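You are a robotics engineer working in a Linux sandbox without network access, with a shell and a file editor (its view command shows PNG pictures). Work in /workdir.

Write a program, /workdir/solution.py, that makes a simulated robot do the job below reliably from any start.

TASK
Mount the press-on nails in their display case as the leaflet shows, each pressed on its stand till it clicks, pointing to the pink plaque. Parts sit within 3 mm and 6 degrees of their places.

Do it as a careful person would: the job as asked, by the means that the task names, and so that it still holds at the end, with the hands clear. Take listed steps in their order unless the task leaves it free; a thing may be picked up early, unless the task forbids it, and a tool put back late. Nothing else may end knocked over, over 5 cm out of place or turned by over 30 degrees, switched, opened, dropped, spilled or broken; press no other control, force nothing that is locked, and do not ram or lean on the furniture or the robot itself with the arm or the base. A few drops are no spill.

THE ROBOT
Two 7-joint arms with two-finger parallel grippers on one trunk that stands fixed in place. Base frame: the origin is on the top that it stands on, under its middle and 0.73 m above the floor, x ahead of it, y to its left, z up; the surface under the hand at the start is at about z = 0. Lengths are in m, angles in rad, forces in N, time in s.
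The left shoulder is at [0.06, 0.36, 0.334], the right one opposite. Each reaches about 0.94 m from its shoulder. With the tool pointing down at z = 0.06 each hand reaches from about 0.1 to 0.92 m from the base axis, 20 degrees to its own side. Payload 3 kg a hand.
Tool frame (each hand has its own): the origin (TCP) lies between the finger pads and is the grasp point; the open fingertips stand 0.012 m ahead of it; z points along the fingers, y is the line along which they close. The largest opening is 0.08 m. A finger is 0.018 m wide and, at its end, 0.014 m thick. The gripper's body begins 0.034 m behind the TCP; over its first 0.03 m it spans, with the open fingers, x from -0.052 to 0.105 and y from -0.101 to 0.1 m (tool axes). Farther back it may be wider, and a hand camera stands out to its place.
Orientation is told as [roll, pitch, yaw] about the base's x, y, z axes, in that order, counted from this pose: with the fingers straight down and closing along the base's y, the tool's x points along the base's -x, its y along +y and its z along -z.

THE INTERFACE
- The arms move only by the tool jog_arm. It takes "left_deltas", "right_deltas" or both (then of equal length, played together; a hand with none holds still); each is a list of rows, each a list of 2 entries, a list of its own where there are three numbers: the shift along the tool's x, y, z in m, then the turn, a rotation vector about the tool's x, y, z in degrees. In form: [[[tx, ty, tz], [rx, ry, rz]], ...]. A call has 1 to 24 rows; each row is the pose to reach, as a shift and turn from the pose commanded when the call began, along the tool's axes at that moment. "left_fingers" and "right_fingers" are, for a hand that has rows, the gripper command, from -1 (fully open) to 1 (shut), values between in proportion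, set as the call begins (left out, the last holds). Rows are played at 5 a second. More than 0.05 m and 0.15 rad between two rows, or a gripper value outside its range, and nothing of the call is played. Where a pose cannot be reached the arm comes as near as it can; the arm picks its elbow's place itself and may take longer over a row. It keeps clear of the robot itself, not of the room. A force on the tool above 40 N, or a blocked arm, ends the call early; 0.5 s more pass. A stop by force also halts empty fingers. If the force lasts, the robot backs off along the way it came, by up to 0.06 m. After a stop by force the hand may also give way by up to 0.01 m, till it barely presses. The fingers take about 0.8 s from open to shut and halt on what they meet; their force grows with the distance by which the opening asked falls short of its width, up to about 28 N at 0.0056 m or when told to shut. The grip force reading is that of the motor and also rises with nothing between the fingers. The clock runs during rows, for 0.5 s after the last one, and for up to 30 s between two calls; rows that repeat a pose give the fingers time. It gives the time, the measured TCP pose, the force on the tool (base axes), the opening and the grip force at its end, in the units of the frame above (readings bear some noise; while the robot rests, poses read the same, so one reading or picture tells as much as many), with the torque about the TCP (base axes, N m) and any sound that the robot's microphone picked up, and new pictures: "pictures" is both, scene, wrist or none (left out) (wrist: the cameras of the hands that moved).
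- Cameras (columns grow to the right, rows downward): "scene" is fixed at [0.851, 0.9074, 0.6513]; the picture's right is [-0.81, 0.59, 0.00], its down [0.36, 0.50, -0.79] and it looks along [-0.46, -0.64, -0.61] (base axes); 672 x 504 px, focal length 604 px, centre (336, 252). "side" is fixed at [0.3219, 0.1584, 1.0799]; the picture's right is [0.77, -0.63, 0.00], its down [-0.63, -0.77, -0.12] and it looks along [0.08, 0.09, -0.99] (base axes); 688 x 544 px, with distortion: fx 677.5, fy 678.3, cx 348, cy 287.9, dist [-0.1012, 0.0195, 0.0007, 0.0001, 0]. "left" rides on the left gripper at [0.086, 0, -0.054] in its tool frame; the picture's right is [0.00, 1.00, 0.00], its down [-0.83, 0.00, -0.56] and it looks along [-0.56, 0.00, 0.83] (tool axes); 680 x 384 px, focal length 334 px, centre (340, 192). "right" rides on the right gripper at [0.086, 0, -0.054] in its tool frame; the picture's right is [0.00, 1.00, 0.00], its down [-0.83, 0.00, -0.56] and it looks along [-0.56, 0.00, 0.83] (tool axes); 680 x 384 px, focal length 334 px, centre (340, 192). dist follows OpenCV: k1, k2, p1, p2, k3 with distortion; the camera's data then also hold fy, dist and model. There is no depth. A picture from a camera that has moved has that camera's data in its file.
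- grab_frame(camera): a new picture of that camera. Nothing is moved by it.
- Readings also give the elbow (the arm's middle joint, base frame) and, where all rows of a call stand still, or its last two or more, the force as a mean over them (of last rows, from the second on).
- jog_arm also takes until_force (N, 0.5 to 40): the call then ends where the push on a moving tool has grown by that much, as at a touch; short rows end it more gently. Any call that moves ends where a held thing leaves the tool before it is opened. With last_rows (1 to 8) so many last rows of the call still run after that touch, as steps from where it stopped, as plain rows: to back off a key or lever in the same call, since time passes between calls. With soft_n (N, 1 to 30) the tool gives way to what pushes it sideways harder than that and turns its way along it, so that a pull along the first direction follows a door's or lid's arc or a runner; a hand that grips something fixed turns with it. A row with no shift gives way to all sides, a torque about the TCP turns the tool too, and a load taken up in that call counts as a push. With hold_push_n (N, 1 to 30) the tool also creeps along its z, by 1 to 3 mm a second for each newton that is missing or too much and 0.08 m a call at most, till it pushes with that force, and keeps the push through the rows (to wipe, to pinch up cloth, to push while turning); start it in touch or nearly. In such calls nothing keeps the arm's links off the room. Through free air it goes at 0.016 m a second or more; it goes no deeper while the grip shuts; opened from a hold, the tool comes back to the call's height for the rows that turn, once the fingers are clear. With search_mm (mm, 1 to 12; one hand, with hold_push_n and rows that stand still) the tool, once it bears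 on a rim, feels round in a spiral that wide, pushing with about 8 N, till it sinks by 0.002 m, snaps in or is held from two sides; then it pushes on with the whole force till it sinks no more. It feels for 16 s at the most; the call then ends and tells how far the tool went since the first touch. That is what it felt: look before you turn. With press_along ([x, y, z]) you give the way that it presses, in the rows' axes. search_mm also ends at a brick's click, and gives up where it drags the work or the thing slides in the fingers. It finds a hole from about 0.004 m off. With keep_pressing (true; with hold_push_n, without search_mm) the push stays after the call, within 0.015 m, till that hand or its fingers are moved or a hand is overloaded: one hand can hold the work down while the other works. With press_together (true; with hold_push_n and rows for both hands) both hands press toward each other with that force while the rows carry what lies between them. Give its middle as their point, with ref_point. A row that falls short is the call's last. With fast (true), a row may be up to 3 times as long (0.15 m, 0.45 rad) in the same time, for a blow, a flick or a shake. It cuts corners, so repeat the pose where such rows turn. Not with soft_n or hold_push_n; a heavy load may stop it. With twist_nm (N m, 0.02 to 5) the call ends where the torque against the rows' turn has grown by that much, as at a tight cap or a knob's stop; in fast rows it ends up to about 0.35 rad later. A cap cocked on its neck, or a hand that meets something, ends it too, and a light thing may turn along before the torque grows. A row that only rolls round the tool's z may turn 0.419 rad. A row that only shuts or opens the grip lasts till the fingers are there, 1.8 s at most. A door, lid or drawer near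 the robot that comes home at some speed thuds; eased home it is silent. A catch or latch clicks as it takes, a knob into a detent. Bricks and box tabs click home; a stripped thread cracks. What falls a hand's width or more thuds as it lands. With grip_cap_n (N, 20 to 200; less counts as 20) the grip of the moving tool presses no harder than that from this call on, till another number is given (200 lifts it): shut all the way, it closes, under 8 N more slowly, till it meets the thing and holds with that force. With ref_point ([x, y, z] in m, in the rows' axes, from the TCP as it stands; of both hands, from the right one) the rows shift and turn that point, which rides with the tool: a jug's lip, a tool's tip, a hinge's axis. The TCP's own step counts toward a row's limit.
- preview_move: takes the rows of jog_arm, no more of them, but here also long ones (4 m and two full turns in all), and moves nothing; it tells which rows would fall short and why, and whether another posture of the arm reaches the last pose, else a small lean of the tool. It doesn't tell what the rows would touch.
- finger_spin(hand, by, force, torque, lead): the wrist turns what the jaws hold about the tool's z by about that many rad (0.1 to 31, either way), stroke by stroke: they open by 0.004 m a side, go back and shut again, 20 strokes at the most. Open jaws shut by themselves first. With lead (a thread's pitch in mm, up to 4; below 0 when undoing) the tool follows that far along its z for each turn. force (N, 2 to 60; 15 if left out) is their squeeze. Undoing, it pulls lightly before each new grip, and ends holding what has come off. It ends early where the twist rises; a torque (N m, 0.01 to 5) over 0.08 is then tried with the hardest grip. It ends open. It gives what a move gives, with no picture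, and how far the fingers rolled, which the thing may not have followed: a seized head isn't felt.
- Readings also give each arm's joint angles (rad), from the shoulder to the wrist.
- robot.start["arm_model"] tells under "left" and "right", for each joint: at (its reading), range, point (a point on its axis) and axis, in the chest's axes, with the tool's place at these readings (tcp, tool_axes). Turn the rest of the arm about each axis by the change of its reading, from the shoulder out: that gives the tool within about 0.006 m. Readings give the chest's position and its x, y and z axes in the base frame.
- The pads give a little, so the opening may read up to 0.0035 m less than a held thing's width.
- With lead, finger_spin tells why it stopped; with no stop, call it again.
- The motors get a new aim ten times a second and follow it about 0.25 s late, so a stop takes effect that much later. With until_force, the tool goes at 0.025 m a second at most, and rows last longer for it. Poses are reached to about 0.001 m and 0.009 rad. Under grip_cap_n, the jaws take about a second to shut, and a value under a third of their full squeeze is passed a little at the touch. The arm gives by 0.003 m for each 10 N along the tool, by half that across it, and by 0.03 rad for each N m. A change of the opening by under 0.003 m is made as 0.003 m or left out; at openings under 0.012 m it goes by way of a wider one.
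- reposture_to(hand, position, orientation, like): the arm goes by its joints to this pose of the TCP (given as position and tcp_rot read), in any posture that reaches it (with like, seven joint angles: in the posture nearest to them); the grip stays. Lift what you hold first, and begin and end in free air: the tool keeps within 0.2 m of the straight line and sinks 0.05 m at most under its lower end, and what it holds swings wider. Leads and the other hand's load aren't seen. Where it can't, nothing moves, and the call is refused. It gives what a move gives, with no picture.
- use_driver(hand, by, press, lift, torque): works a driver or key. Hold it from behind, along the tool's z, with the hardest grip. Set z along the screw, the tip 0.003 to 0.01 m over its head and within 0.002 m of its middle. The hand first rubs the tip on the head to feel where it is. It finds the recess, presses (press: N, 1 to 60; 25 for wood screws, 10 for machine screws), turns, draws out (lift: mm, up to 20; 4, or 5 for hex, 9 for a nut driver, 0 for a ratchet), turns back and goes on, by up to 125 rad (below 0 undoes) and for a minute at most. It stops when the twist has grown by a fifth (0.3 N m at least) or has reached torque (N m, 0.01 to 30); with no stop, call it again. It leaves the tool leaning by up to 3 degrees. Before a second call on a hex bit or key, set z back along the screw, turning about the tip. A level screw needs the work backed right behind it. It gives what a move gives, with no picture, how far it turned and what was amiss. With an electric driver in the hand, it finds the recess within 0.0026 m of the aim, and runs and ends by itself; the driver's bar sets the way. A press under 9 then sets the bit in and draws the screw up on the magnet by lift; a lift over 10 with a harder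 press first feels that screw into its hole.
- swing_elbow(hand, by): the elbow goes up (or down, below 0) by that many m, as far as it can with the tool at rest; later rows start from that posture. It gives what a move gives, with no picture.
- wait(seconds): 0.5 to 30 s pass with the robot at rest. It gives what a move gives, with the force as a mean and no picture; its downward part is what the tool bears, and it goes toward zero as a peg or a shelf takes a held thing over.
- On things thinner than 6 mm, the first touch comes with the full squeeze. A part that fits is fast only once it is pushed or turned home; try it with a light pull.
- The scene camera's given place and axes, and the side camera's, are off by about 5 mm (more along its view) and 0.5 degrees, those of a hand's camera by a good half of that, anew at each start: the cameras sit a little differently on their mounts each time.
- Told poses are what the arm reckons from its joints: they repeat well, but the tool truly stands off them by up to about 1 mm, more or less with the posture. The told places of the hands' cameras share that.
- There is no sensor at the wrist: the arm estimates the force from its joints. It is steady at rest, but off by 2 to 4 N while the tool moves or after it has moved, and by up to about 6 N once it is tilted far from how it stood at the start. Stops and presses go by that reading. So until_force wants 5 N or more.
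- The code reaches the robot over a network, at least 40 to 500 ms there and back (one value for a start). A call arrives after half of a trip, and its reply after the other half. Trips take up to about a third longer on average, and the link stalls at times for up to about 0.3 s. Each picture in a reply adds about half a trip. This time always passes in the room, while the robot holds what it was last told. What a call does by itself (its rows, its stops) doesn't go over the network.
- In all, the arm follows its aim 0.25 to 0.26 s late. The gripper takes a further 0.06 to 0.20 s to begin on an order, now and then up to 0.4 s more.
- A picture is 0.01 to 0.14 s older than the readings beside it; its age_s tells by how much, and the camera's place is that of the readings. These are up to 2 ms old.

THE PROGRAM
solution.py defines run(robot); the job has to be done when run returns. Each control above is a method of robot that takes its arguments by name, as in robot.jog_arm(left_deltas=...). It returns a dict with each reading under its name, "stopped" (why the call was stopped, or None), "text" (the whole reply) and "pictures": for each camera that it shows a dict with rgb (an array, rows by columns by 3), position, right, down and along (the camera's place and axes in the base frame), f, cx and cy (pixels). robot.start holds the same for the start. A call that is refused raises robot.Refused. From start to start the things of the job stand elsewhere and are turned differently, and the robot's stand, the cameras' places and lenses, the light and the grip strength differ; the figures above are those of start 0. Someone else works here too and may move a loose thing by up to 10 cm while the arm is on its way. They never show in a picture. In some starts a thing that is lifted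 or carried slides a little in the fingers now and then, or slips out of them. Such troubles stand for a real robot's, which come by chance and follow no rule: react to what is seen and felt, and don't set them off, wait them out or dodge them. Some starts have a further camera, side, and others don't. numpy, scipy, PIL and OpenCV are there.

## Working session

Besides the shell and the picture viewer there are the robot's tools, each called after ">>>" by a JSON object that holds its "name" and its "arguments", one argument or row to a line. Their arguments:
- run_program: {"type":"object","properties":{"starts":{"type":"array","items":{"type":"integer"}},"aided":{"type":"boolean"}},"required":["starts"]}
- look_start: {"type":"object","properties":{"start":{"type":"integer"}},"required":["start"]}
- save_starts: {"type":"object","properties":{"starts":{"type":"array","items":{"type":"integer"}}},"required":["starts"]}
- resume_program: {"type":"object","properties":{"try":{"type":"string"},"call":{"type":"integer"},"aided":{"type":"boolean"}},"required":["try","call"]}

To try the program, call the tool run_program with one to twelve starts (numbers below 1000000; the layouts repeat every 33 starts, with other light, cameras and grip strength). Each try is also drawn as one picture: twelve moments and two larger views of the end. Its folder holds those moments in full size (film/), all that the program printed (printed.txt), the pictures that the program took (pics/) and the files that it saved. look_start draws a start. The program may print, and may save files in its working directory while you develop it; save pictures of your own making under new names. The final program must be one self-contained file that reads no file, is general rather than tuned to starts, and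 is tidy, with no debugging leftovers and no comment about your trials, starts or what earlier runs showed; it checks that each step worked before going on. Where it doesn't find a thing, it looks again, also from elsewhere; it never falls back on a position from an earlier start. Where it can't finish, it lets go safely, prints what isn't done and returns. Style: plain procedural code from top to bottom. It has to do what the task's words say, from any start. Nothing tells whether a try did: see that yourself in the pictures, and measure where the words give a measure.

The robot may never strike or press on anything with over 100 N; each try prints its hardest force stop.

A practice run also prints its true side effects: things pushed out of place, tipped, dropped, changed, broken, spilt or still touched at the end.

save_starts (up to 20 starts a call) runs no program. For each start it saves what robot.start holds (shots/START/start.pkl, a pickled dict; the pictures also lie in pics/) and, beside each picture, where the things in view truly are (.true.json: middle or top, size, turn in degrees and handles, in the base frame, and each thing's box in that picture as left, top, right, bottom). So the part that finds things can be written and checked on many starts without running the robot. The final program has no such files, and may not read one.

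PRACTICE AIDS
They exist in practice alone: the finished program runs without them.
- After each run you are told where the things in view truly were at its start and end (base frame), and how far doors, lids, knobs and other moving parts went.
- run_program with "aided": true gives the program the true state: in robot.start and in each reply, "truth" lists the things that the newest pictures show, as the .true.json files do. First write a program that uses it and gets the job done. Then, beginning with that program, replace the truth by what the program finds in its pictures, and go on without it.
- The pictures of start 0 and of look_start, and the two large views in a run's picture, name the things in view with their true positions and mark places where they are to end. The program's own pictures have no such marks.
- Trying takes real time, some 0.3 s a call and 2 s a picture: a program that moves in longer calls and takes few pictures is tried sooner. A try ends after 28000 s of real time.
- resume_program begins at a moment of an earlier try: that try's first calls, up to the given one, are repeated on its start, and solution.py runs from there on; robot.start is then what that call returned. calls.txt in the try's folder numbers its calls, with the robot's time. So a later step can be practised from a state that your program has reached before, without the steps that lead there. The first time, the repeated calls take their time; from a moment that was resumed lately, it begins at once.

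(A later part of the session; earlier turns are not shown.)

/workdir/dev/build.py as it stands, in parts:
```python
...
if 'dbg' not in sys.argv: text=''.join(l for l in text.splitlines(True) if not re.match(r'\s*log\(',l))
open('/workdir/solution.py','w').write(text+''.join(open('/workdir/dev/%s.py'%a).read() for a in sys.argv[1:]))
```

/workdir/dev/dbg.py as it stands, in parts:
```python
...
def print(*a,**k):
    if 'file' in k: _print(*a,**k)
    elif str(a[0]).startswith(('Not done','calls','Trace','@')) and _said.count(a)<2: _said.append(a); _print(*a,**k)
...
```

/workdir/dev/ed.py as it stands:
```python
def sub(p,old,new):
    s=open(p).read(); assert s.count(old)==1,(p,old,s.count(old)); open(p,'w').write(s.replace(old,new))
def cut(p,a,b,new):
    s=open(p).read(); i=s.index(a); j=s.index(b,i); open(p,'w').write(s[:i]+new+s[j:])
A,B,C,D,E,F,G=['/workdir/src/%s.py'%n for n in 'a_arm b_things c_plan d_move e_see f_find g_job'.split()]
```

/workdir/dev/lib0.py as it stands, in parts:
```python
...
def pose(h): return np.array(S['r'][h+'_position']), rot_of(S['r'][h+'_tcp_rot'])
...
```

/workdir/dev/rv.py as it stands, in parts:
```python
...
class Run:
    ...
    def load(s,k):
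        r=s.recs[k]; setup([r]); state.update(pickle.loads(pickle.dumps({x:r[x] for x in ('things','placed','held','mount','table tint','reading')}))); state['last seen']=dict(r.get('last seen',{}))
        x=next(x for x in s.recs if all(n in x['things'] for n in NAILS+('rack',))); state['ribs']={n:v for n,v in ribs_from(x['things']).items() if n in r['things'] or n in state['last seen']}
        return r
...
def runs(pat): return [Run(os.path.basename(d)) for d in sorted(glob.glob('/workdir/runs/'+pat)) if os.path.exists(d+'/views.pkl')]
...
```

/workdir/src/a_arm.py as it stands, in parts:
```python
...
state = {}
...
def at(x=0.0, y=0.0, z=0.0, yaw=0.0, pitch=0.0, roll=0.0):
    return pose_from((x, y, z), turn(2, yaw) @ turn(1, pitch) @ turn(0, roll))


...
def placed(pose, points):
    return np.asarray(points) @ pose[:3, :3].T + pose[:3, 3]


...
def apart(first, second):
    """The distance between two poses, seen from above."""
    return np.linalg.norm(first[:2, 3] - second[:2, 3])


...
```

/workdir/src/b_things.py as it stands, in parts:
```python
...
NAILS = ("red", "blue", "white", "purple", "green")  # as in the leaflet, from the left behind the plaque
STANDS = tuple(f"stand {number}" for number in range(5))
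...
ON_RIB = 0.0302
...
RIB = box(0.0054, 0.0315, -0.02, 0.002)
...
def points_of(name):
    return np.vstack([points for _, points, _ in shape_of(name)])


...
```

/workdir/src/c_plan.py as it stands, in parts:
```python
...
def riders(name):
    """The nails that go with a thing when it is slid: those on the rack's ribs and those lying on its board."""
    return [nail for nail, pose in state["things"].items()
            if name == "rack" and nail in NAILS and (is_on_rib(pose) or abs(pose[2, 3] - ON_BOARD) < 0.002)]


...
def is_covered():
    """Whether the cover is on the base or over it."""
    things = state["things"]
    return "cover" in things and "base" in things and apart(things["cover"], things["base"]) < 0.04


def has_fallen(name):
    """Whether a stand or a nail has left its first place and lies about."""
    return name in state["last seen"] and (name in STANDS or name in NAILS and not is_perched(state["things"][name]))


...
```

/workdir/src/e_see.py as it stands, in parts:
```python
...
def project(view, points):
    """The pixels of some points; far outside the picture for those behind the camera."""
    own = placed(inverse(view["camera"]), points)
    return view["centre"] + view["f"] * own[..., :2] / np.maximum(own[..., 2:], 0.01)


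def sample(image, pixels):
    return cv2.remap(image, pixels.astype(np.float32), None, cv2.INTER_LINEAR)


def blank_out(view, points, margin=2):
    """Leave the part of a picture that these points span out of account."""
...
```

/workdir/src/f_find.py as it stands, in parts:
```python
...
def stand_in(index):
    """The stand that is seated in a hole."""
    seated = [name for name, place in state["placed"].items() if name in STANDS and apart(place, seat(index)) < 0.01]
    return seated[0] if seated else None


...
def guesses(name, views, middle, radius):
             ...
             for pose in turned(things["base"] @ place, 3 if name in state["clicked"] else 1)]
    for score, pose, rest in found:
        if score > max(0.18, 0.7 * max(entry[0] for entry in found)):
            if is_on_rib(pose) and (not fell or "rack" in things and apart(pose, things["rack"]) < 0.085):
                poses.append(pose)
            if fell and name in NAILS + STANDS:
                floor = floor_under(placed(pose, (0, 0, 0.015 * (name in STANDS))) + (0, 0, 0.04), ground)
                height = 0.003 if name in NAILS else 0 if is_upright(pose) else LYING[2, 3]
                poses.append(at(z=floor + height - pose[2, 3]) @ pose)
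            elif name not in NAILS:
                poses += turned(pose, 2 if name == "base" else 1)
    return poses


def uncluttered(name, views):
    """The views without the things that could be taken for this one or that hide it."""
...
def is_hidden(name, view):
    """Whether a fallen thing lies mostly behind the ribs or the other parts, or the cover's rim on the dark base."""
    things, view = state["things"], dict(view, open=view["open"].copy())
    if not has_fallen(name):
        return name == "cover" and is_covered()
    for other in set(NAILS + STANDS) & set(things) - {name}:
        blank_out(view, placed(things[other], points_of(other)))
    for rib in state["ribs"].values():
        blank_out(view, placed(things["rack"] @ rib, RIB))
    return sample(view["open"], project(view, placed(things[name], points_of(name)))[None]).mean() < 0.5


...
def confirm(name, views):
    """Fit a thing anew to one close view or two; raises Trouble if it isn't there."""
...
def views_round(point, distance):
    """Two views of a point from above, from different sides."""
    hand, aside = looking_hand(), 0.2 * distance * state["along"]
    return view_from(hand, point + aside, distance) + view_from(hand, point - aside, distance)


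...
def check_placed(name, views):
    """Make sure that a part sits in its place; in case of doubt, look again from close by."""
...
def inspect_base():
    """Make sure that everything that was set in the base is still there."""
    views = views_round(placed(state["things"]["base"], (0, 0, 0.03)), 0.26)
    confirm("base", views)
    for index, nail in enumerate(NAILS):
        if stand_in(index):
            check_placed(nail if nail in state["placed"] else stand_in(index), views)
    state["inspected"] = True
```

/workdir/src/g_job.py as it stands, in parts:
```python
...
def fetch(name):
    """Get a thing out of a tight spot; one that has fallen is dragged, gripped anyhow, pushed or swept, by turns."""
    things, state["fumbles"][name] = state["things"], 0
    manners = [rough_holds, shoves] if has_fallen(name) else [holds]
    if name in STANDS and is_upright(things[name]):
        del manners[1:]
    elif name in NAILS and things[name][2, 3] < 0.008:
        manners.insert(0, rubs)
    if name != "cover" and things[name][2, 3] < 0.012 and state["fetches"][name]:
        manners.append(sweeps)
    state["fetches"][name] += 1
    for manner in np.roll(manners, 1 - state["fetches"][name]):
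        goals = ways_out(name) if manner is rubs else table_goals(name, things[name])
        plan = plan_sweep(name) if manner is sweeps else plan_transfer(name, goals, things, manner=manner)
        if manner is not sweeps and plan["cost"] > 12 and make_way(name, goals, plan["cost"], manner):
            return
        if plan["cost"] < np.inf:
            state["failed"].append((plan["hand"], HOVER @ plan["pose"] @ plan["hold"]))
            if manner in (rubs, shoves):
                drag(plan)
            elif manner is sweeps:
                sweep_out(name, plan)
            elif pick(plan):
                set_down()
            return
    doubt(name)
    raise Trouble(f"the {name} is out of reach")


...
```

```bash
cd /workdir; cat > /tmp/e2.py <<'E'
import sys; sys.path.insert(0,'/workdir/dev')
from ed import *
sub(F,'''    """Make sure that everything that was set in the base is still there."""
    views = views_round(placed(state["things"]["base"], (0, 0, 0.03)), 0.26)
    confirm("base", views)
    for index, nail in enumerate(NAILS):
        if stand_in(index):
            check_placed(nail if nail in state["placed"] else stand_in(index), views)
''','''    """Make sure that everything that was set in the base is still there; a stand under a nail can't be seen."""
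    things = state["things"]
    views = views_round(placed(things["base"], (0, 0, 0.03)), 0.26)
    confirm("base", views)
    for index, nail in enumerate(NAILS):
        stand = stand_in(index)
        if stand and nail in state["placed"]:
            check_placed(nail, views)
        elif stand and (nail not in things or apart(things[nail], things[stand]) > 0.006):
            check_placed(stand, views)
''')
sub(F,'''    """Whether a fallen thing lies mostly behind the ribs or the other parts, or the cover's rim on the dark base."""
    things, view = state["things"], dict(view, open=view["open"].copy())
    if not has_fallen(name):
        return name == "cover" and is_covered()
    for other in set(NAILS + STANDS) & set(things) - {name}:
        blank_out(view, placed(things[other], points_of(other)))
    for rib in state["ribs"].values():
        blank_out(view, placed(things["rack"] @ rib, RIB))
''','''    """Whether the robot masks a small thing, the ribs and parts a fallen one, or the dark base the cover's rim."""
    things, view = state["things"], dict(view, open=view["open"].copy())
    if name not in NAILS + STANDS:
        return name == "cover" and is_covered()
    if has_fallen(name):
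        for other in set(NAILS + STANDS) & set(things) - {name}:
            blank_out(view, placed(things[other], points_of(other)))
        for rib in state["ribs"].values():
            blank_out(view, placed(things["rack"] @ rib, RIB))
''')
sub(F,'''                poses.append(at(z=floor + height - pose[2, 3]) @ pose)
''','''                height = ON_RIB if name in NAILS and abs(floor - ON_RIB) < 0.003 else floor + height
                poses.append(at(z=height - pose[2, 3]) @ pose)
''')
sub(G,'''        manners.insert(0, rubs)
''','''        manners.insert(0, rubs)
    elif name in riders("rack"):  # lifted from between the ribs, it could unseat a neighbour
        manners.reverse()
''')
E
python3 /tmp/e2.py; python3 dev/build.py dbg; cat > /tmp/t15.py <<'E'
import sys; sys.path.insert(0,'/workdir/dev')
from rv import *
out=[]
for R in runs('083_start84[13]')+runs('082_start8[36]*')[:3]:
    for k,a in R.after.items():
        for l in a:
            m=re.match(r'confirm (stand \d|red|blue|white|purple|green) agreement ([\d.]+)',l)
            if m and k<len(R.files):
                R.load(k); n=m[1]
                if n in state['things'] and not has_fallen(n):
                    v=R.view(k)
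                    try: v=uncluttered(n,[v])[0]
                    except KeyError: continue
                    out.append((float(sample(v['open'],project(v,placed(state['things'][n],points_of(n)))[None]).mean()),n,m[2],R.d[-12:],k))
out.sort(); print(len(out)); [print('%.2f'%o[0],*o[1:]) for o in out[:10]]
E
python3 /tmp/t15.py 2>&1 | tail -12; cat dev/build.py; ls dev/*.py | head -80 | tr '\n' ' '
```

```text
96
0.71 stand 1 0.69 082_start866 57
1.00 blue 0.42 082_start839 82
1.00 blue 0.63 083_start843 99
1.00 blue 0.67 082_start866 135
1.00 blue 0.68 082_start839 81
1.00 blue 0.69 083_start843 68
1.00 blue 0.81 083_start843 98
1.00 blue 0.82 083_start841 65
1.00 blue 0.86 082_start866 134
1.00 blue 0.87 083_start841 64
# no arguments: the final program (log lines removed); "dbg ...": with logging
import sys,glob,re
text=''.join(open(p).read() for p in sorted(glob.glob('/workdir/src/*.py')))
if 'dbg' not in sys.argv: text=''.join(l for l in text.splitlines(True) if not re.match(r'\s*log\(',l))
open('/workdir/solution.py','w').write(text+''.join(open('/workdir/dev/%s.py'%a).read() for a in sys.argv[1:]))
dev/ask.py dev/ask2.py dev/body.py dev/body2.py dev/body3.py dev/body4.py dev/body5.py dev/body6.py dev/build.py dev/col.py dev/cov.py dev/cov2.py dev/cov3.py dev/crop.py dev/cv.py dev/cv1.py dev/cv3.py dev/data.py dev/dbg.py dev/drops.py dev/ed.py dev/eg.py dev/en1.py dev/en2.py dev/exp2.py dev/exp_body.py dev/exp_capped.py dev/exp_cover.py dev/exp_cover2.py dev/exp_drag.py dev/exp_drop.py dev/exp_drop2.py dev/exp_drop3.py dev/exp_drop4.py dev/exp_flip.py dev/exp_gap.py dev/exp_hand.py dev/exp_ins.py dev/exp_nail.py dev/exp_ref.py dev/exp_resume.py dev/exp_show.py dev/exp_skip.py dev/exp_slow.py dev/exp_snap.py dev/exp_survey.py dev/exp_sweep.py dev/exp_sweep2.py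 dev/exp_topple.py dev/fake.py dev/fe.py dev/fs.py dev/fu.py dev/fu2.py dev/fu3.py dev/g1.py dev/g2.py dev/g3.py dev/g4.py dev/g5.py dev/g6.py dev/g7.py dev/g8.py dev/g9.py dev/gp.py dev/gr.py dev/h1.py dev/h10.py dev/h11.py dev/h12.py dev/h2.py dev/h3.py dev/h4.py dev/h5.py dev/h6.py dev/h7.py dev/h8.py dev/h9.py dev/hist.py dev/inhand.py 
```

```bash
cd /workdir; python3 dev/build.py; awk 'length>120' solution.py; grep -n "log(" solution.py | grep -v "np.log\|math.log"; python3 - <<'E'
import ast,builtins,re,symtable
src=open('solution.py').read(); t=ast.parse(src)
top=set()
for n in t.body:
    if isinstance(n,(ast.FunctionDef,ast.ClassDef)): top.add(n.name)
    elif isinstance(n,ast.Assign): top|={x.id for tg in n.targets for x in ast.walk(tg) if isinstance(x,ast.Name)}
    elif isinstance(n,(ast.Import,ast.ImportFrom)): top|={(a.asname or a.name).split('.')[0] for a in n.names}
loads={x.id for x in ast.walk(t) if isinstance(x,ast.Name) and isinstance(x.ctx,ast.Load)}
print('unused',top-loads)
def walk(s):
    for y in s.get_symbols():
        if y.is_global() and y.is_referenced() and y.get_name() not in top and not hasattr(builtins,y.get_name()): print('undefined',y.get_name(),s.get_name())
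    for c in s.get_children(): walk(c)
walk(symtable.symtable(src,'s','exec'))
for f in t.body:
    if isinstance(f,ast.FunctionDef):
        st={x.id for x in ast.walk(f) if isinstance(x,ast.Name) and isinstance(x.ctx,ast.Store)}; ld={x.id for x in ast.walk(f) if isinstance(x,ast.Name) and isinstance(x.ctx,ast.Load)}
        if st-ld-{'_'}: print('unused local',f.name,st-ld)
print(len(src.splitlines()), re.findall(r'open\(|truth|pickle',src))
E
cp solution.py old/solution_084.py; cp -r src old/src_084; head -22 solution.py; for s in 940 908 911 914 917 920 923 926 929 932 935 950; do echo -n "$((s%33)) "; done
```

```text
982:# A tint lies along a stretch of log(red / green), log(blue / green), and within a range of log brightness,
unused set()
undefined y top
undefined side top
undefined x top
undefined rest top
undefined z top
undefined radius top
undefined index top
2207 []
"""Mounts the press-on nails in their display case: five stands, five nails, then the cover."""
import collections
import itertools
import math

import cv2
import numpy as np
from scipy.sparse.csgraph import dijkstra
from scipy.spatial.transform import Rotation

state = {}


class Trouble(Exception):
    """A step didn't go as it should."""


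# ---------------------------------------------------------------- poses, as 4 x 4 matrices

def turn(axis, angle):
    """Rotation matrices about a coordinate axis."""
    cos, sin = np.cos(angle), np.sin(angle)
16 17 20 23 26 29 32 2 5 8 11 26 
```

>>> {"name": "run_program", "arguments": {
  "starts": [940,908,911,914,917,920,923,926,929,932,935,938]
}}

```text
start 940: the program ran to its end; ended at 770 s after 369 calls; force stops 0; side effects: none; picture: runs/084_start940/film.png
truly, at the start (base frame, m): nail display base middle [0.363, -0.196, 0.011], turned -127.0 degrees; nail stand middle [0.22, -0.172, 0.023], turned -147.0 degrees; nail stand middle [0.311, -0.107, 0.023], turned -79.0 degrees; nail stand middle [0.123, -0.06, 0.023], turned 92.0 degrees; nail stand middle [0.169, -0.324, 0.023], turned 39.0 degrees; nail stand middle [0.092, -0.114, 0.023], turned -102.0 degrees; clear cover middle [0.588, -0.258, 0.034], turned -41.0 degrees; red nail tip middle [0.475, -0.438, 0.03], turned -59.0 degrees; blue nail tip middle [0.429, -0.537, 0.03], turned -59.0 degrees; white nail tip middle [0.391, -0.467, 0.03], turned 121.0 degrees; purple nail tip middle [0.5, -0.474, 0.03], turned 121.0 degrees; green nail tip middle [0.409, -0.503, 0.031], turned -59.0 degrees; leaflet middle [0.618, 0.033, 0.133], turned -54.0 degrees; nail drying block middle [0.453, -0.476, 0.016], turned -59.0 degrees
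truly, at the end (base frame, m): nail display base middle [0.363, -0.196, 0.011], turned -127.0 degrees; nail stand middle [0.386, -0.165, 0.037], turned 132.0 degrees; nail stand middle [0.41, -0.135, 0.037], turned -143.0 degrees; nail stand middle [0.363, -0.195, 0.037], turned -65.0 degrees; nail stand middle [0.317, -0.257, 0.037], turned -176.0 degrees; nail stand middle [0.341, -0.226, 0.037], turned 59.0 degrees; clear cover middle [0.364, -0.196, 0.048], turned -127.0 degrees; red nail tip middle [0.408, -0.134, 0.058], turned -127.0 degrees; blue nail tip middle [0.385, -0.164, 0.058], turned -128.0 degrees; white nail tip middle [0.362, -0.194, 0.058], turned -127.0 degrees; purple nail tip middle [0.339, -0.225, 0.058], turned -127.0 degrees; green nail tip middle [0.316, -0.256, 0.058], turned -128.0 degrees; nail drying block middle [0.453, -0.476, 0.016], turned -59.0 degrees; leaflet middle [0.618, 0.033, 0.133], turned -54.0 degrees

start 908: the program ran to its end; ended at 817 s after 453 calls; force stops 1, the hardest at 40 N; side effects: none; picture: runs/084_start908/film.png
truly, at the start (base frame, m): nail display base middle [0.431, 0.36, 0.011], turned 139.0 degrees; nail stand middle [0.256, 0.307, 0.023], turned 56.0 degrees; nail stand middle [0.503, 0.548, 0.023], turned -152.0 degrees; nail stand middle [0.25, 0.244, 0.023], turned 61.0 degrees; nail stand middle [0.464, 0.064, 0.023], turned 128.0 degrees; nail stand middle [0.366, 0.146, 0.023], turned -38.0 degrees; clear cover middle [0.623, 0.246, 0.034], turned -153.0 degrees; red nail tip middle [0.154, 0.096, 0.03], turned -154.0 degrees; blue nail tip middle [0.058, 0.149, 0.03], turned -154.0 degrees; white nail tip middle [0.132, 0.181, 0.03], turned 26.0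 degrees; purple nail tip middle [0.116, 0.073, 0.03], turned 26.0 degrees; green nail tip middle [0.094, 0.166, 0.031], turned -154.0 degrees; leaflet middle [0.61, -0.038, 0.133], turned -140.0 degrees
truly, at the end (base frame, m): nail display base middle [0.433, 0.318, 0.011], turned 139.0 degrees; nail stand middle [0.376, 0.369, 0.037], turned 44.0 degrees; nail stand middle [0.433, 0.318, 0.037], turned -103.0 degrees; nail stand middle [0.462, 0.293, 0.037], turned 80.0 degrees; nail stand middle [0.405, 0.343, 0.037], turned -56.0 degrees; nail stand middle [0.49, 0.267, 0.037], turned 11.0 degrees; clear cover middle [0.434, 0.318, 0.048], turned 139.0 degrees; red nail tip middle [0.492, 0.269, 0.058], turned 138.0 degrees; blue nail tip middle [0.463, 0.294, 0.058], turned 139.0 degrees; white nail tip middle [0.434, 0.319, 0.058], turned 139.0 degrees; purple nail tip middle [0.406, 0.345, 0.058], turned 139.0 degrees; green nail tip middle [0.377, 0.37, 0.058], turned 140.0 degrees; nail drying block middle [0.158, 0.12, 0.016], turned -129.0 degrees
purple nail: the purple isn't in its place

start 911: the program ran to its end; ended at 987 s after 533 calls; force stops 0; side effects: none; picture: runs/084_start911/film.png
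truly, at the start (base frame, m): nail display base middle [0.249, 0.347, 0.011], turned 36.0 degrees; nail stand middle [0.34, 0.467, 0.023], turned -6.0 degrees; nail stand middle [0.239, 0.49, 0.023], turned -158.0 degrees; nail stand middle [0.382, 0.44, 0.023], turned -6.0 degrees; nail stand middle [0.48, 0.453, 0.023], turned -95.0 degrees; nail stand middle [0.393, 0.189, 0.023], turned 150.0 degrees; clear cover middle [0.503, 0.214, 0.034], turned -52.0 degrees; red nail tip middle [0.245, 0.024, 0.03], turned -166.0 degrees; blue nail tip middle [0.163, 0.097, 0.03], turned -166.0 degrees; white nail tip middle [0.242, 0.112, 0.03], turned 14.0 degrees; purple nail tip middle [0.203, 0.01, 0.03], turned 14.0 degrees; green nail tip middle [0.202, 0.106, 0.031], turned -166.0 degrees; leaflet middle [0.623, -0.01, 0.133], turned -133.0 degrees; nail drying block middle [0.214, 0.056, 0.016], turned -166.0 degrees
truly, at the end (base frame, m): nail display base middle [0.271, 0.321, 0.011], turned 55.0 degrees; nail stand middle [0.249, 0.29, 0.037], turned -84.0 degrees; nail stand middle [0.292, 0.352, 0.037], turned -132.0 degrees; nail stand middle [0.271, 0.322, 0.037], turned 125.0 degrees; nail stand middle [0.314, 0.383, 0.037], turned -91.0 degrees; nail stand middle [0.227, 0.259, 0.037], turned -126.0 degrees; clear cover middle [0.271, 0.321, 0.048], turned 55.0 degrees; red nail tip middle [0.229, 0.258, 0.058], turned 55.0 degrees; blue nail tip middle [0.251, 0.289, 0.058], turned 56.0 degrees; white nail tip middle [0.272, 0.321, 0.058], turned 55.0 degrees; purple nail tip middle [0.294, 0.351, 0.058], turned 58.0 degrees; green nail tip middle [0.315, 0.382, 0.058], turned 56.0 degrees; nail drying block middle [0.214, 0.056, 0.016], turned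 -166.0 degrees
red nail: the red sits badly in the fingers
white nail: the white sits badly in the fingers
green nail: the green sits badly in the fingers
green nail: the green isn't in its place

start 914: the program ran to its end; ended at 774 s after 409 calls; force stops 0; side effects: none; picture: runs/084_start914/film.png
truly, at the start (base frame, m): nail display base middle [0.288, 0.355, 0.011], turned -25.0 degrees; nail stand middle [0.423, 0.45, 0.023], turned 83.0 degrees; nail stand middle [0.479, 0.431, 0.023], turned 16.0 degrees; nail stand middle [0.454, 0.35, 0.023], turned -22.0 degrees; nail stand middle [0.609, 0.431, 0.023], turned -50.0 degrees; nail stand middle [0.505, 0.546, 0.023], turned -39.0 degrees; clear cover middle [0.602, 0.24, 0.034], turned 66.0 degrees; red nail tip middle [0.344, 0.033, 0.03], turned -107.0 degrees; blue nail tip middle [0.24, 0.0, 0.03], turned -107.0 degrees; white nail tip middle [0.266, 0.075, 0.03], turned 73.0 degrees; purple nail tip middle [0.334, -0.01, 0.03], turned 73.0 degrees; green nail tip middle [0.251, 0.038, 0.031], turned -107.0 degrees; leaflet middle [0.704, 0.043, 0.133], turned -136.0 degrees; nail drying block middle [0.301, 0.023, 0.016], turned -107.0 degrees
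truly, at the end (base frame, m): nail display base middle [0.326, 0.354, 0.011], turned -46.0 degrees; nail stand middle [0.326, 0.355, 0.037], turned 70.0 degrees; nail stand middle [0.299, 0.382, 0.037], turned 15.0 degrees; nail stand middle [0.273, 0.409, 0.037], turned 36.0 degrees; nail stand middle [0.379, 0.299, 0.037], turned -127.0 degrees; nail stand middle [0.351, 0.327, 0.037], turned -86.0 degrees; clear cover middle [0.326, 0.354, 0.048], turned 134.0 degrees; red nail tip middle [0.272, 0.408, 0.058], turned -46.0 degrees; blue nail tip middle [0.298, 0.381, 0.058], turned -46.0 degrees; white nail tip middle [0.324, 0.354, 0.058], turned -44.0 degrees; purple nail tip middle [0.35, 0.326, 0.058], turned -47.0 degrees; green nail tip middle [0.377, 0.298, 0.058], turned -44.0 degrees; nail drying block middle [0.301, 0.023, 0.016], turned -107.0 degrees; leaflet middle [0.704, 0.043, 0.133], turned -136.0 degrees

start 917: the program ran to its end; ended at 1273 s after 324 calls; force stops 0; side effects: none; picture: runs/084_start917/film.png
truly, at the start (base frame, m): nail display base middle [0.244, -0.321, 0.011], turned 144.0 degrees; nail stand middle [0.083, -0.156, 0.023], turned 10.0 degrees; nail stand middle [0.362, 0.014, 0.023], turned 136.0 degrees; nail stand middle [0.364, -0.327, 0.023], turned 43.0 degrees; nail stand middle [0.1, -0.242, 0.023], turned 38.0 degrees; nail stand middle [0.3, 0.023, 0.023], turned -117.0 degrees; clear cover middle [0.383, -0.202, 0.034], turned -24.0 degrees; red nail tip middle [0.474, -0.349, 0.03], turned -44.0 degrees; blue nail tip middle [0.456, -0.457, 0.03], turned -44.0 degrees; white nail tip middle [0.401, -0.399, 0.03], turned 136.0 degrees; purple nail tip middle [0.508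, -0.377, 0.03], turned 136.0 degrees; green nail tip middle [0.427, -0.429, 0.031], turned -44.0 degrees; leaflet middle [0.7, -0.028, 0.133], turned -43.0 degrees; nail drying block middle [0.463, -0.392, 0.016], turned -44.0 degrees
truly, at the end (base frame, m): nail display base middle [0.214, -0.313, 0.011], turned 143.0 degrees; nail stand middle [0.083, -0.156, 0.023], turned 10.0 degrees; nail stand middle [0.362, 0.014, 0.023], turned 136.0 degrees; nail stand middle [0.364, -0.327, 0.023], turned 43.0 degrees; nail stand middle [0.1, -0.242, 0.023], turned 38.0 degrees; nail stand middle [0.3, 0.023, 0.023], turned -117.0 degrees; clear cover middle [0.383, -0.202, 0.034], turned -24.0 degrees; red nail tip middle [0.474, -0.349, 0.03], turned -44.0 degrees; blue nail tip middle [0.456, -0.457, 0.03], turned -44.0 degrees; white nail tip middle [0.401, -0.399, 0.03], turned 136.0 degrees; purple nail tip middle [0.508, -0.377, 0.03], turned 136.0 degrees; green nail tip middle [0.427, -0.429, 0.031], turned -44.0 degrees; nail drying block middle [0.463, -0.392, 0.016], turned -44.0 degrees; nail polish bottle middle [0.371, 0.414, 0.037], turned -41.0 degrees; nail polish bottle middle [0.265, 0.47, 0.037], turned -37.0 degrees; skin lotion bottle middle [0.208, 0.576, 0.07], turned -59.0 degrees
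stand in hole 1: the base isn't where it was
stand in hole 1: the left hand fell short: out of reach
stand in hole 1: the left hand fell short: out of reach
stand in hole 1: the left hand fell short: out of reach
stand in hole 1: the left hand fell short: out of reach
stand in hole 1: the left hand fell short: out of reach
stand in hole 1: the left hand fell short: out of reach
stand in hole 1: the left hand fell short: out of reach
stand in hole 1: the left hand fell short: out of reach
stand in hole 1: the left hand fell short: out of reach
stand in hole 1: the left hand fell short: out of reach
stand in hole 1: the right hand fell short: out of reach
stand in hole 1: the right hand fell short: out of reach
stand in hole 1: the right hand fell short: out of reach
stand in hole 1: the right hand fell short: out of reach
stand in hole 1: the right hand fell short: out of reach
stand in hole 1: the right hand fell short: out of reach
stand in hole 1: the left hand fell short: out of reach
stand in hole 1: the left hand fell short: out of reach
stand in hole 1: the right hand fell short: out of reach
stand in hole 1: the left hand fell short: out of reach
stand in hole 1: the left hand fell short: out of reach
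stand in hole 1: the right hand fell short: out of reach
stand in hole 1: the left hand fell short: out of reach
stand in hole 1: the left hand fell short: out of reach
stand in hole 1: the right hand fell short: out of reach
stand in hole 1: the left hand fell short: out of reach
stand in hole 1: the left hand fell short: out of reach
stand in hole 1: the right hand fell short: out of reach
stand in hole 1: the left hand fell short: out of reach
stand in hole 1: the left hand fell short: out of reach
stand in hole 1: the right hand fell short: out of reach
stand in hole 1: the left hand fell short: out of reach
stand in hole 1: the left hand fell short: out of reach
stand in hole 1: the right hand fell short: out of reach
Not done: stand in hole 1, stand in hole 2, stand in hole 3, stand in hole 4, stand in hole 5, red nail, blue nail, white nail, purple nail, green nail, cover

start 920: the program ran to its end; ended at 758 s after 380 calls; force stops 0; side effects: none; picture: runs/084_start920/film.png
truly, at the start (base frame, m): nail display base middle [0.446, 0.242, 0.011], turned -29.0 degrees; nail stand middle [0.536, 0.472, 0.023], turned 82.0 degrees; nail stand middle [0.486, 0.417, 0.023], turned -175.0 degrees; nail stand middle [0.254, 0.283, 0.023], turned -132.0 degrees; nail stand middle [0.567, 0.34, 0.023], turned 104.0 degrees; nail stand middle [0.435, 0.435, 0.023], turned 13.0 degrees; clear cover middle [0.311, 0.009, 0.034], turned -135.0 degrees; red nail tip middle [0.196, 0.047, 0.03], turned -172.0 degrees; blue nail tip middle [0.122, 0.127, 0.03], turned -172.0 degrees; white nail tip middle [0.202, 0.135, 0.03], turned 8.0 degrees; purple nail tip middle [0.153, 0.037, 0.03], turned 8.0 degrees; green nail tip middle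 [0.162, 0.133, 0.031], turned -172.0 degrees; leaflet middle [0.696, 0.108, 0.133], turned -123.0 degrees
truly, at the end (base frame, m): nail display base middle [0.446, 0.242, 0.011], turned -29.0 degrees; nail stand middle [0.513, 0.206, 0.037], turned 39.0 degrees; nail stand middle [0.413, 0.261, 0.037], turned 170.0 degrees; nail stand middle [0.38, 0.279, 0.037], turned 154.0 degrees; nail stand middle [0.446, 0.242, 0.037], turned 135.0 degrees; nail stand middle [0.48, 0.224, 0.037], turned -16.0 degrees; clear cover middle [0.446, 0.243, 0.048], turned 151.0 degrees; red nail tip middle [0.379, 0.278, 0.058], turned -29.0 degrees; blue nail tip middle [0.412, 0.259, 0.058], turned -29.0 degrees; white nail tip middle [0.445, 0.241, 0.058], turned -29.0 degrees; purple nail tip middle [0.479, 0.223, 0.058], turned -27.0 degrees; green nail tip middle [0.512, 0.205, 0.058], turned -29.0 degrees; leaflet middle [0.696, 0.108, 0.133], turned -123.0 degrees; nail polish bottle middle [0.265, -0.4, 0.037], turned -149.0 degrees; nail polish bottle middle [0.209, -0.506, 0.037], turned -128.0 degrees; nail drying block middle [0.197, 0.11, 0.016], turned 176.0 degrees

start 923: the program ran to its end; ended at 735 s after 380 calls; force stops 0; side effects: none; picture: runs/084_start923/film.png
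truly, at the start (base frame, m): nail display base middle [0.349, 0.226, 0.011], turned 41.0 degrees; nail stand middle [0.489, 0.343, 0.023], turned -16.0 degrees; nail stand middle [0.247, 0.304, 0.023], turned -47.0 degrees; nail stand middle [0.379, 0.403, 0.023], turned 137.0 degrees; nail stand middle [0.353, 0.335, 0.023], turned -42.0 degrees; nail stand middle [0.456, 0.218, 0.023], turned -38.0 degrees; clear cover middle [0.482, 0.078, 0.034], turned 27.0 degrees; red nail tip middle [0.269, -0.055, 0.03], turned -148.0 degrees; blue nail tip middle [0.17, -0.011, 0.03], turned -148.0 degrees; white nail tip middle [0.239, 0.028, 0.03], turned 32.0 degrees; purple nail tip middle [0.234, -0.081, 0.03], turned 32.0 degrees; green nail tip middle [0.204, 0.01, 0.031], turned -148.0 degrees; leaflet middle [0.635, -0.033, 0.133], turned -136.0 degrees; nail drying block middle [0.231, -0.034, 0.016], turned -148.0 degrees
truly, at the end (base frame, m): nail display base middle [0.349, 0.226, 0.011], turned 41.0 degrees; nail stand middle [0.35, 0.227, 0.037], turned 10.0 degrees; nail stand middle [0.406, 0.277, 0.037], turned -20.0 degrees; nail stand middle [0.377, 0.251, 0.037], turned 148.0 degrees; nail stand middle [0.321, 0.201, 0.037], turned -32.0 degrees; nail stand middle [0.292, 0.176, 0.037], turned 33.0 degrees; clear cover middle [0.35, 0.227, 0.048], turned 41.0 degrees; red nail tip middle [0.293, 0.175, 0.058], turned 42.0 degrees; blue nail tip middle [0.322, 0.2, 0.058], turned 41.0 degrees; white nail tip middle [0.351, 0.225, 0.058], turned 43.0 degrees; purple nail tip middle [0.378, 0.25, 0.058], turned 42.0 degrees; green nail tip middle [0.407, 0.275, 0.058], turned 42.0 degrees; leaflet middle [0.635, -0.033, 0.133], turned -136.0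 degrees; nail drying block middle [0.231, -0.034, 0.016], turned -148.0 degrees
blue nail: the blue isn't in its place

start 926: the program ran to its end; ended at 1041 s after 535 calls; force stops 0; side effects: none; picture: runs/084_start926/film.png
truly, at the start (base frame, m): nail display base middle [0.22, -0.239, 0.011], turned 171.0 degrees; nail stand middle [0.025, -0.202, 0.023], turned -105.0 degrees; nail stand middle [0.246, -0.047, 0.023], turned -117.0 degrees; nail stand middle [0.323, -0.148, 0.023], turned 166.0 degrees; nail stand middle [0.097, -0.132, 0.023], turned -11.0 degrees; nail stand middle [0.218, 0.028, 0.023], turned -59.0 degrees; clear cover middle [0.387, -0.061, 0.034], turned -64.0 degrees; red nail tip middle [0.393, -0.338, 0.03], turned -45.0 degrees; blue nail tip middle [0.373, -0.446, 0.03], turned -45.0 degrees; white nail tip middle [0.319, -0.387, 0.03], turned 135.0 degrees; purple nail tip middle [0.426, -0.367, 0.03], turned 135.0 degrees; green nail tip middle [0.345, -0.418, 0.031], turned -45.0 degrees; leaflet middle [0.566, 0.097, 0.133], turned -50.0 degrees; nail drying block middle [0.381, -0.381, 0.016], turned -45.0 degrees
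truly, at the end (base frame, m): nail display base middle [0.247, -0.211, 0.011], turned 148.0 degrees; nail stand middle [0.183, -0.171, 0.037], turned -61.0 degrees; nail stand middle [0.279, -0.231, 0.037], turned 42.0 degrees; nail stand middle [0.312, -0.253, 0.037], turned 104.0 degrees; nail stand middle [0.247, -0.211, 0.037], turned -118.0 degrees; nail stand middle [0.216, -0.191, 0.037], turned -122.0 degrees; clear cover middle [0.248, -0.211, 0.048], turned -32.0 degrees; red nail tip middle [0.313, -0.251, 0.058], turned 148.0 degrees; blue nail tip middle [0.28, -0.23, 0.058], turned 147.0 degrees; white nail tip middle [0.248, -0.209, 0.058], turned 149.0 degrees; purple nail tip middle [0.217, -0.19, 0.058], turned 147.0 degrees; green nail tip middle [0.184, -0.169, 0.058], turned 148.0 degrees; nail drying block middle [0.411, -0.352, 0.016], turned -69.0 degrees
blue nail: the blue sits badly in the fingers
white nail: the white sits badly in the fingers
white nail: the blue isn't in its place

start 929: the program ran to its end; ended at 1117 s after 574 calls; force stops 0; side effects: none; picture: runs/084_start929/film.png
truly, at the start (base frame, m): nail display base middle [0.29, 0.327, 0.011], turned 79.0 degrees; nail stand middle [0.479, 0.4, 0.023], turned -66.0 degrees; nail stand middle [0.556, 0.316, 0.023], turned -55.0 degrees; nail stand middle [0.51, 0.464, 0.023], turned -155.0 degrees; nail stand middle [0.63, 0.248, 0.023], turned 124.0 degrees; nail stand middle [0.626, 0.382, 0.023], turned -57.0 degrees; clear cover middle [0.47, 0.208, 0.034], turned 179.0 degrees; red nail tip middle [0.195, 0.055, 0.03], turned -155.0 degrees; blue nail tip middle [0.101, 0.11, 0.03], turned -155.0 degrees; white nail tip middle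 [0.175, 0.141, 0.03], turned 25.0 degrees; purple nail tip middle [0.157, 0.033, 0.03], turned 25.0 degrees; green nail tip middle [0.137, 0.127, 0.031], turned -155.0 degrees; leaflet middle [0.655, -0.022, 0.133], turned -125.0 degrees
truly, at the end (base frame, m): nail display base middle [0.319, 0.299, 0.011], turned 55.0 degrees; nail stand middle [0.276, 0.236, 0.037], turned -140.0 degrees; nail stand middle [0.298, 0.267, 0.037], turned 57.0 degrees; nail stand middle [0.319, 0.299, 0.037], turned -159.0 degrees; nail stand middle [0.341, 0.33, 0.037], turned -170.0 degrees; nail stand middle [0.362, 0.362, 0.037], turned -103.0 degrees; clear cover middle [0.319, 0.299, 0.048], turned -124.0 degrees; red nail tip middle [0.277, 0.235, 0.058], turned 56.0 degrees; blue nail tip middle [0.299, 0.266, 0.058], turned 55.0 degrees; white nail tip middle [0.321, 0.298, 0.058], turned 56.0 degrees; purple nail tip middle [0.342, 0.329, 0.058], turned 56.0 degrees; green nail tip middle [0.364, 0.361, 0.058], turned 55.0 degrees; nail drying block middle [0.187, 0.109, 0.016], turned -142.0 degrees
stand in hole 1: the stand 4 slipped out of the fingers
stand in hole 1: the stand 4 slipped out of the fingers
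stand in hole 4: the stand 0 slipped out of the fingers
blue nail: the blue isn't in its place

start 932: the program ran to its end; ended at 866 s after 469 calls; force stops 0; side effects: none; picture: runs/084_start932/film.png
truly, at the start (base frame, m): nail display base middle [0.36, -0.245, 0.011], turned 134.0 degrees; nail stand middle [0.182, -0.271, 0.023], turned -33.0 degrees; nail stand middle [0.114, -0.247, 0.023], turned 135.0 degrees; nail stand middle [0.34, -0.408, 0.023], turned -157.0 degrees; nail stand middle [0.274, -0.302, 0.023], turned 112.0 degrees; nail stand middle [0.438, -0.08, 0.023], turned -60.0 degrees; clear cover middle [0.427, -0.158, 0.034], turned -44.0 degrees; red nail tip middle [0.565, -0.339, 0.03], turned -36.0 degrees; blue nail tip middle [0.563, -0.449, 0.03], turned -36.0 degrees; white nail tip middle [0.5, -0.399, 0.03], turned 144.0 degrees; purple nail tip middle [0.603, -0.362, 0.03], turned 144.0 degrees; green nail tip middle [0.531, -0.425, 0.031], turned -36.0 degrees; leaflet middle [0.588, 0.096, 0.133], turned -42.0 degrees; nail drying block middle [0.561, -0.383, 0.016], turned -36.0 degrees
truly, at the end (base frame, m): nail display base middle [0.36, -0.245, 0.011], turned 134.0 degrees; nail stand middle [0.334, -0.219, 0.037], turned 86.0 degrees; nail stand middle [0.308, -0.191, 0.037], turned 172.0 degrees; nail stand middle [0.36, -0.246, 0.037], turned -66.0 degrees; nail stand middle [0.413, -0.3, 0.037], turned -9.0 degrees; nail stand middle [0.387, -0.273, 0.037], turned -32.0 degrees; clear cover middle [0.36, -0.246, 0.048], turned 134.0 degrees; red nail tip middle [0.415, -0.299, 0.058], turned 134.0 degrees; blue nail tip middle [0.388, -0.271, 0.058], turned 134.0 degrees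; white nail tip middle [0.361, -0.245, 0.058], turned 133.0 degrees; purple nail tip middle [0.335, -0.217, 0.058], turned 134.0 degrees; green nail tip middle [0.309, -0.19, 0.058], turned 134.0 degrees; nail drying block middle [0.561, -0.383, 0.016], turned -36.0 degrees; leaflet middle [0.588, 0.096, 0.133], turned -42.0 degrees
green nail: the green isn't in its place
green nail: the blue isn't in its place

start 935: the program ran to its end; ended at 787 s after 400 calls; force stops 0; side effects: none; picture: runs/084_start935/film.png
truly, at the start (base frame, m): nail display base middle [0.232, -0.148, 0.011], turned -77.0 degrees; nail stand middle [0.293, -0.415, 0.023], turned -27.0 degrees; nail stand middle [0.331, 0.018, 0.023], turned 30.0 degrees; nail stand middle [0.439, -0.096, 0.023], turned 106.0 degrees; nail stand middle [0.379, -0.309, 0.023], turned 164.0 degrees; nail stand middle [0.388, -0.24, 0.023], turned 121.0 degrees; clear cover middle [0.552, -0.237, 0.034], turned -43.0 degrees; red nail tip middle [0.46, -0.396, 0.03], turned -61.0 degrees; blue nail tip middle [0.412, -0.494, 0.03], turned -61.0 degrees; white nail tip middle [0.376, -0.423, 0.03], turned 119.0 degrees; purple nail tip middle [0.485, -0.432, 0.03], turned 119.0 degrees; green nail tip middle [0.393, -0.459, 0.031], turned -61.0 degrees; leaflet middle [0.652, -0.049, 0.133], turned -40.0 degrees; nail drying block middle [0.438, -0.434, 0.016], turned -61.0 degrees
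truly, at the end (base frame, m): nail display base middle [0.259, -0.115, 0.011], turned -65.0 degrees; nail stand middle [0.291, -0.183, 0.037], turned -138.0 degrees; nail stand middle [0.227, -0.045, 0.037], turned -156.0 degrees; nail stand middle [0.243, -0.08, 0.037], turned 85.0 degrees; nail stand middle [0.275, -0.149, 0.037], turned -157.0 degrees; nail stand middle [0.259, -0.115, 0.037], turned 27.0 degrees; clear cover middle [0.259, -0.114, 0.048], turned -65.0 degrees; red nail tip middle [0.225, -0.046, 0.058], turned -65.0 degrees; blue nail tip middle [0.241, -0.08, 0.058], turned -65.0 degrees; white nail tip middle [0.257, -0.116, 0.058], turned -65.0 degrees; purple nail tip middle [0.274, -0.15, 0.058], turned -67.0 degrees; green nail tip middle [0.289, -0.184, 0.058], turned -64.0 degrees; nail drying block middle [0.438, -0.434, 0.016], turned -61.0 degrees; leaflet middle [0.652, -0.049, 0.133], turned -40.0 degrees

start 938: the program ran to its end; ended at 714 s after 401 calls; force stops 0; side effects: none; picture: runs/084_start938/film.png
truly, at the start (base frame, m): nail display base middle [0.343, 0.179, 0.011], turned 48.0 degrees; nail stand middle [0.513, 0.278, 0.023], turned -30.0 degrees; nail stand middle [0.381, 0.356, 0.023], turned 75.0 degrees; nail stand middle [0.443, 0.436, 0.023], turned 158.0 degrees; nail stand middle [0.312, 0.324, 0.023], turned -103.0 degrees; nail stand middle [0.501, 0.418, 0.023], turned -94.0 degrees; clear cover middle [0.53, 0.148, 0.034], turned 55.0 degrees; red nail tip middle [0.213, 0.029, 0.03], turned -139.0 degrees; blue nail tip middle [0.107, 0.057, 0.03], turned -139.0 degrees; white nail tip middle [0.17, 0.106, 0.03], turned 41.0 degrees; purple nail tip middle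 [0.182, -0.002, 0.03], turned 41.0 degrees; green nail tip middle [0.137, 0.083, 0.031], turned -139.0 degrees; leaflet middle [0.665, 0.055, 0.133], turned -135.0 degrees
truly, at the end (base frame, m): nail display base middle [0.35, 0.177, 0.011], turned 51.0 degrees; nail stand middle [0.35, 0.177, 0.037], turned -174.0 degrees; nail stand middle [0.327, 0.147, 0.037], turned -99.0 degrees; nail stand middle [0.374, 0.206, 0.037], turned 91.0 degrees; nail stand middle [0.303, 0.117, 0.037], turned -36.0 degrees; nail stand middle [0.398, 0.236, 0.037], turned 2.0 degrees; clear cover middle [0.351, 0.177, 0.048], turned 52.0 degrees; red nail tip middle [0.304, 0.116, 0.058], turned 51.0 degrees; blue nail tip middle [0.328, 0.146, 0.058], turned 52.0 degrees; white nail tip middle [0.352, 0.176, 0.058], turned 52.0 degrees; purple nail tip middle [0.376, 0.205, 0.058], turned 53.0 degrees; green nail tip middle [0.4, 0.235, 0.058], turned 50.0 degrees; nail drying block middle [0.21, 0.042, 0.016], turned -162.0 degrees; leaflet middle [0.665, 0.055, 0.133], turned -135.0 degrees
```

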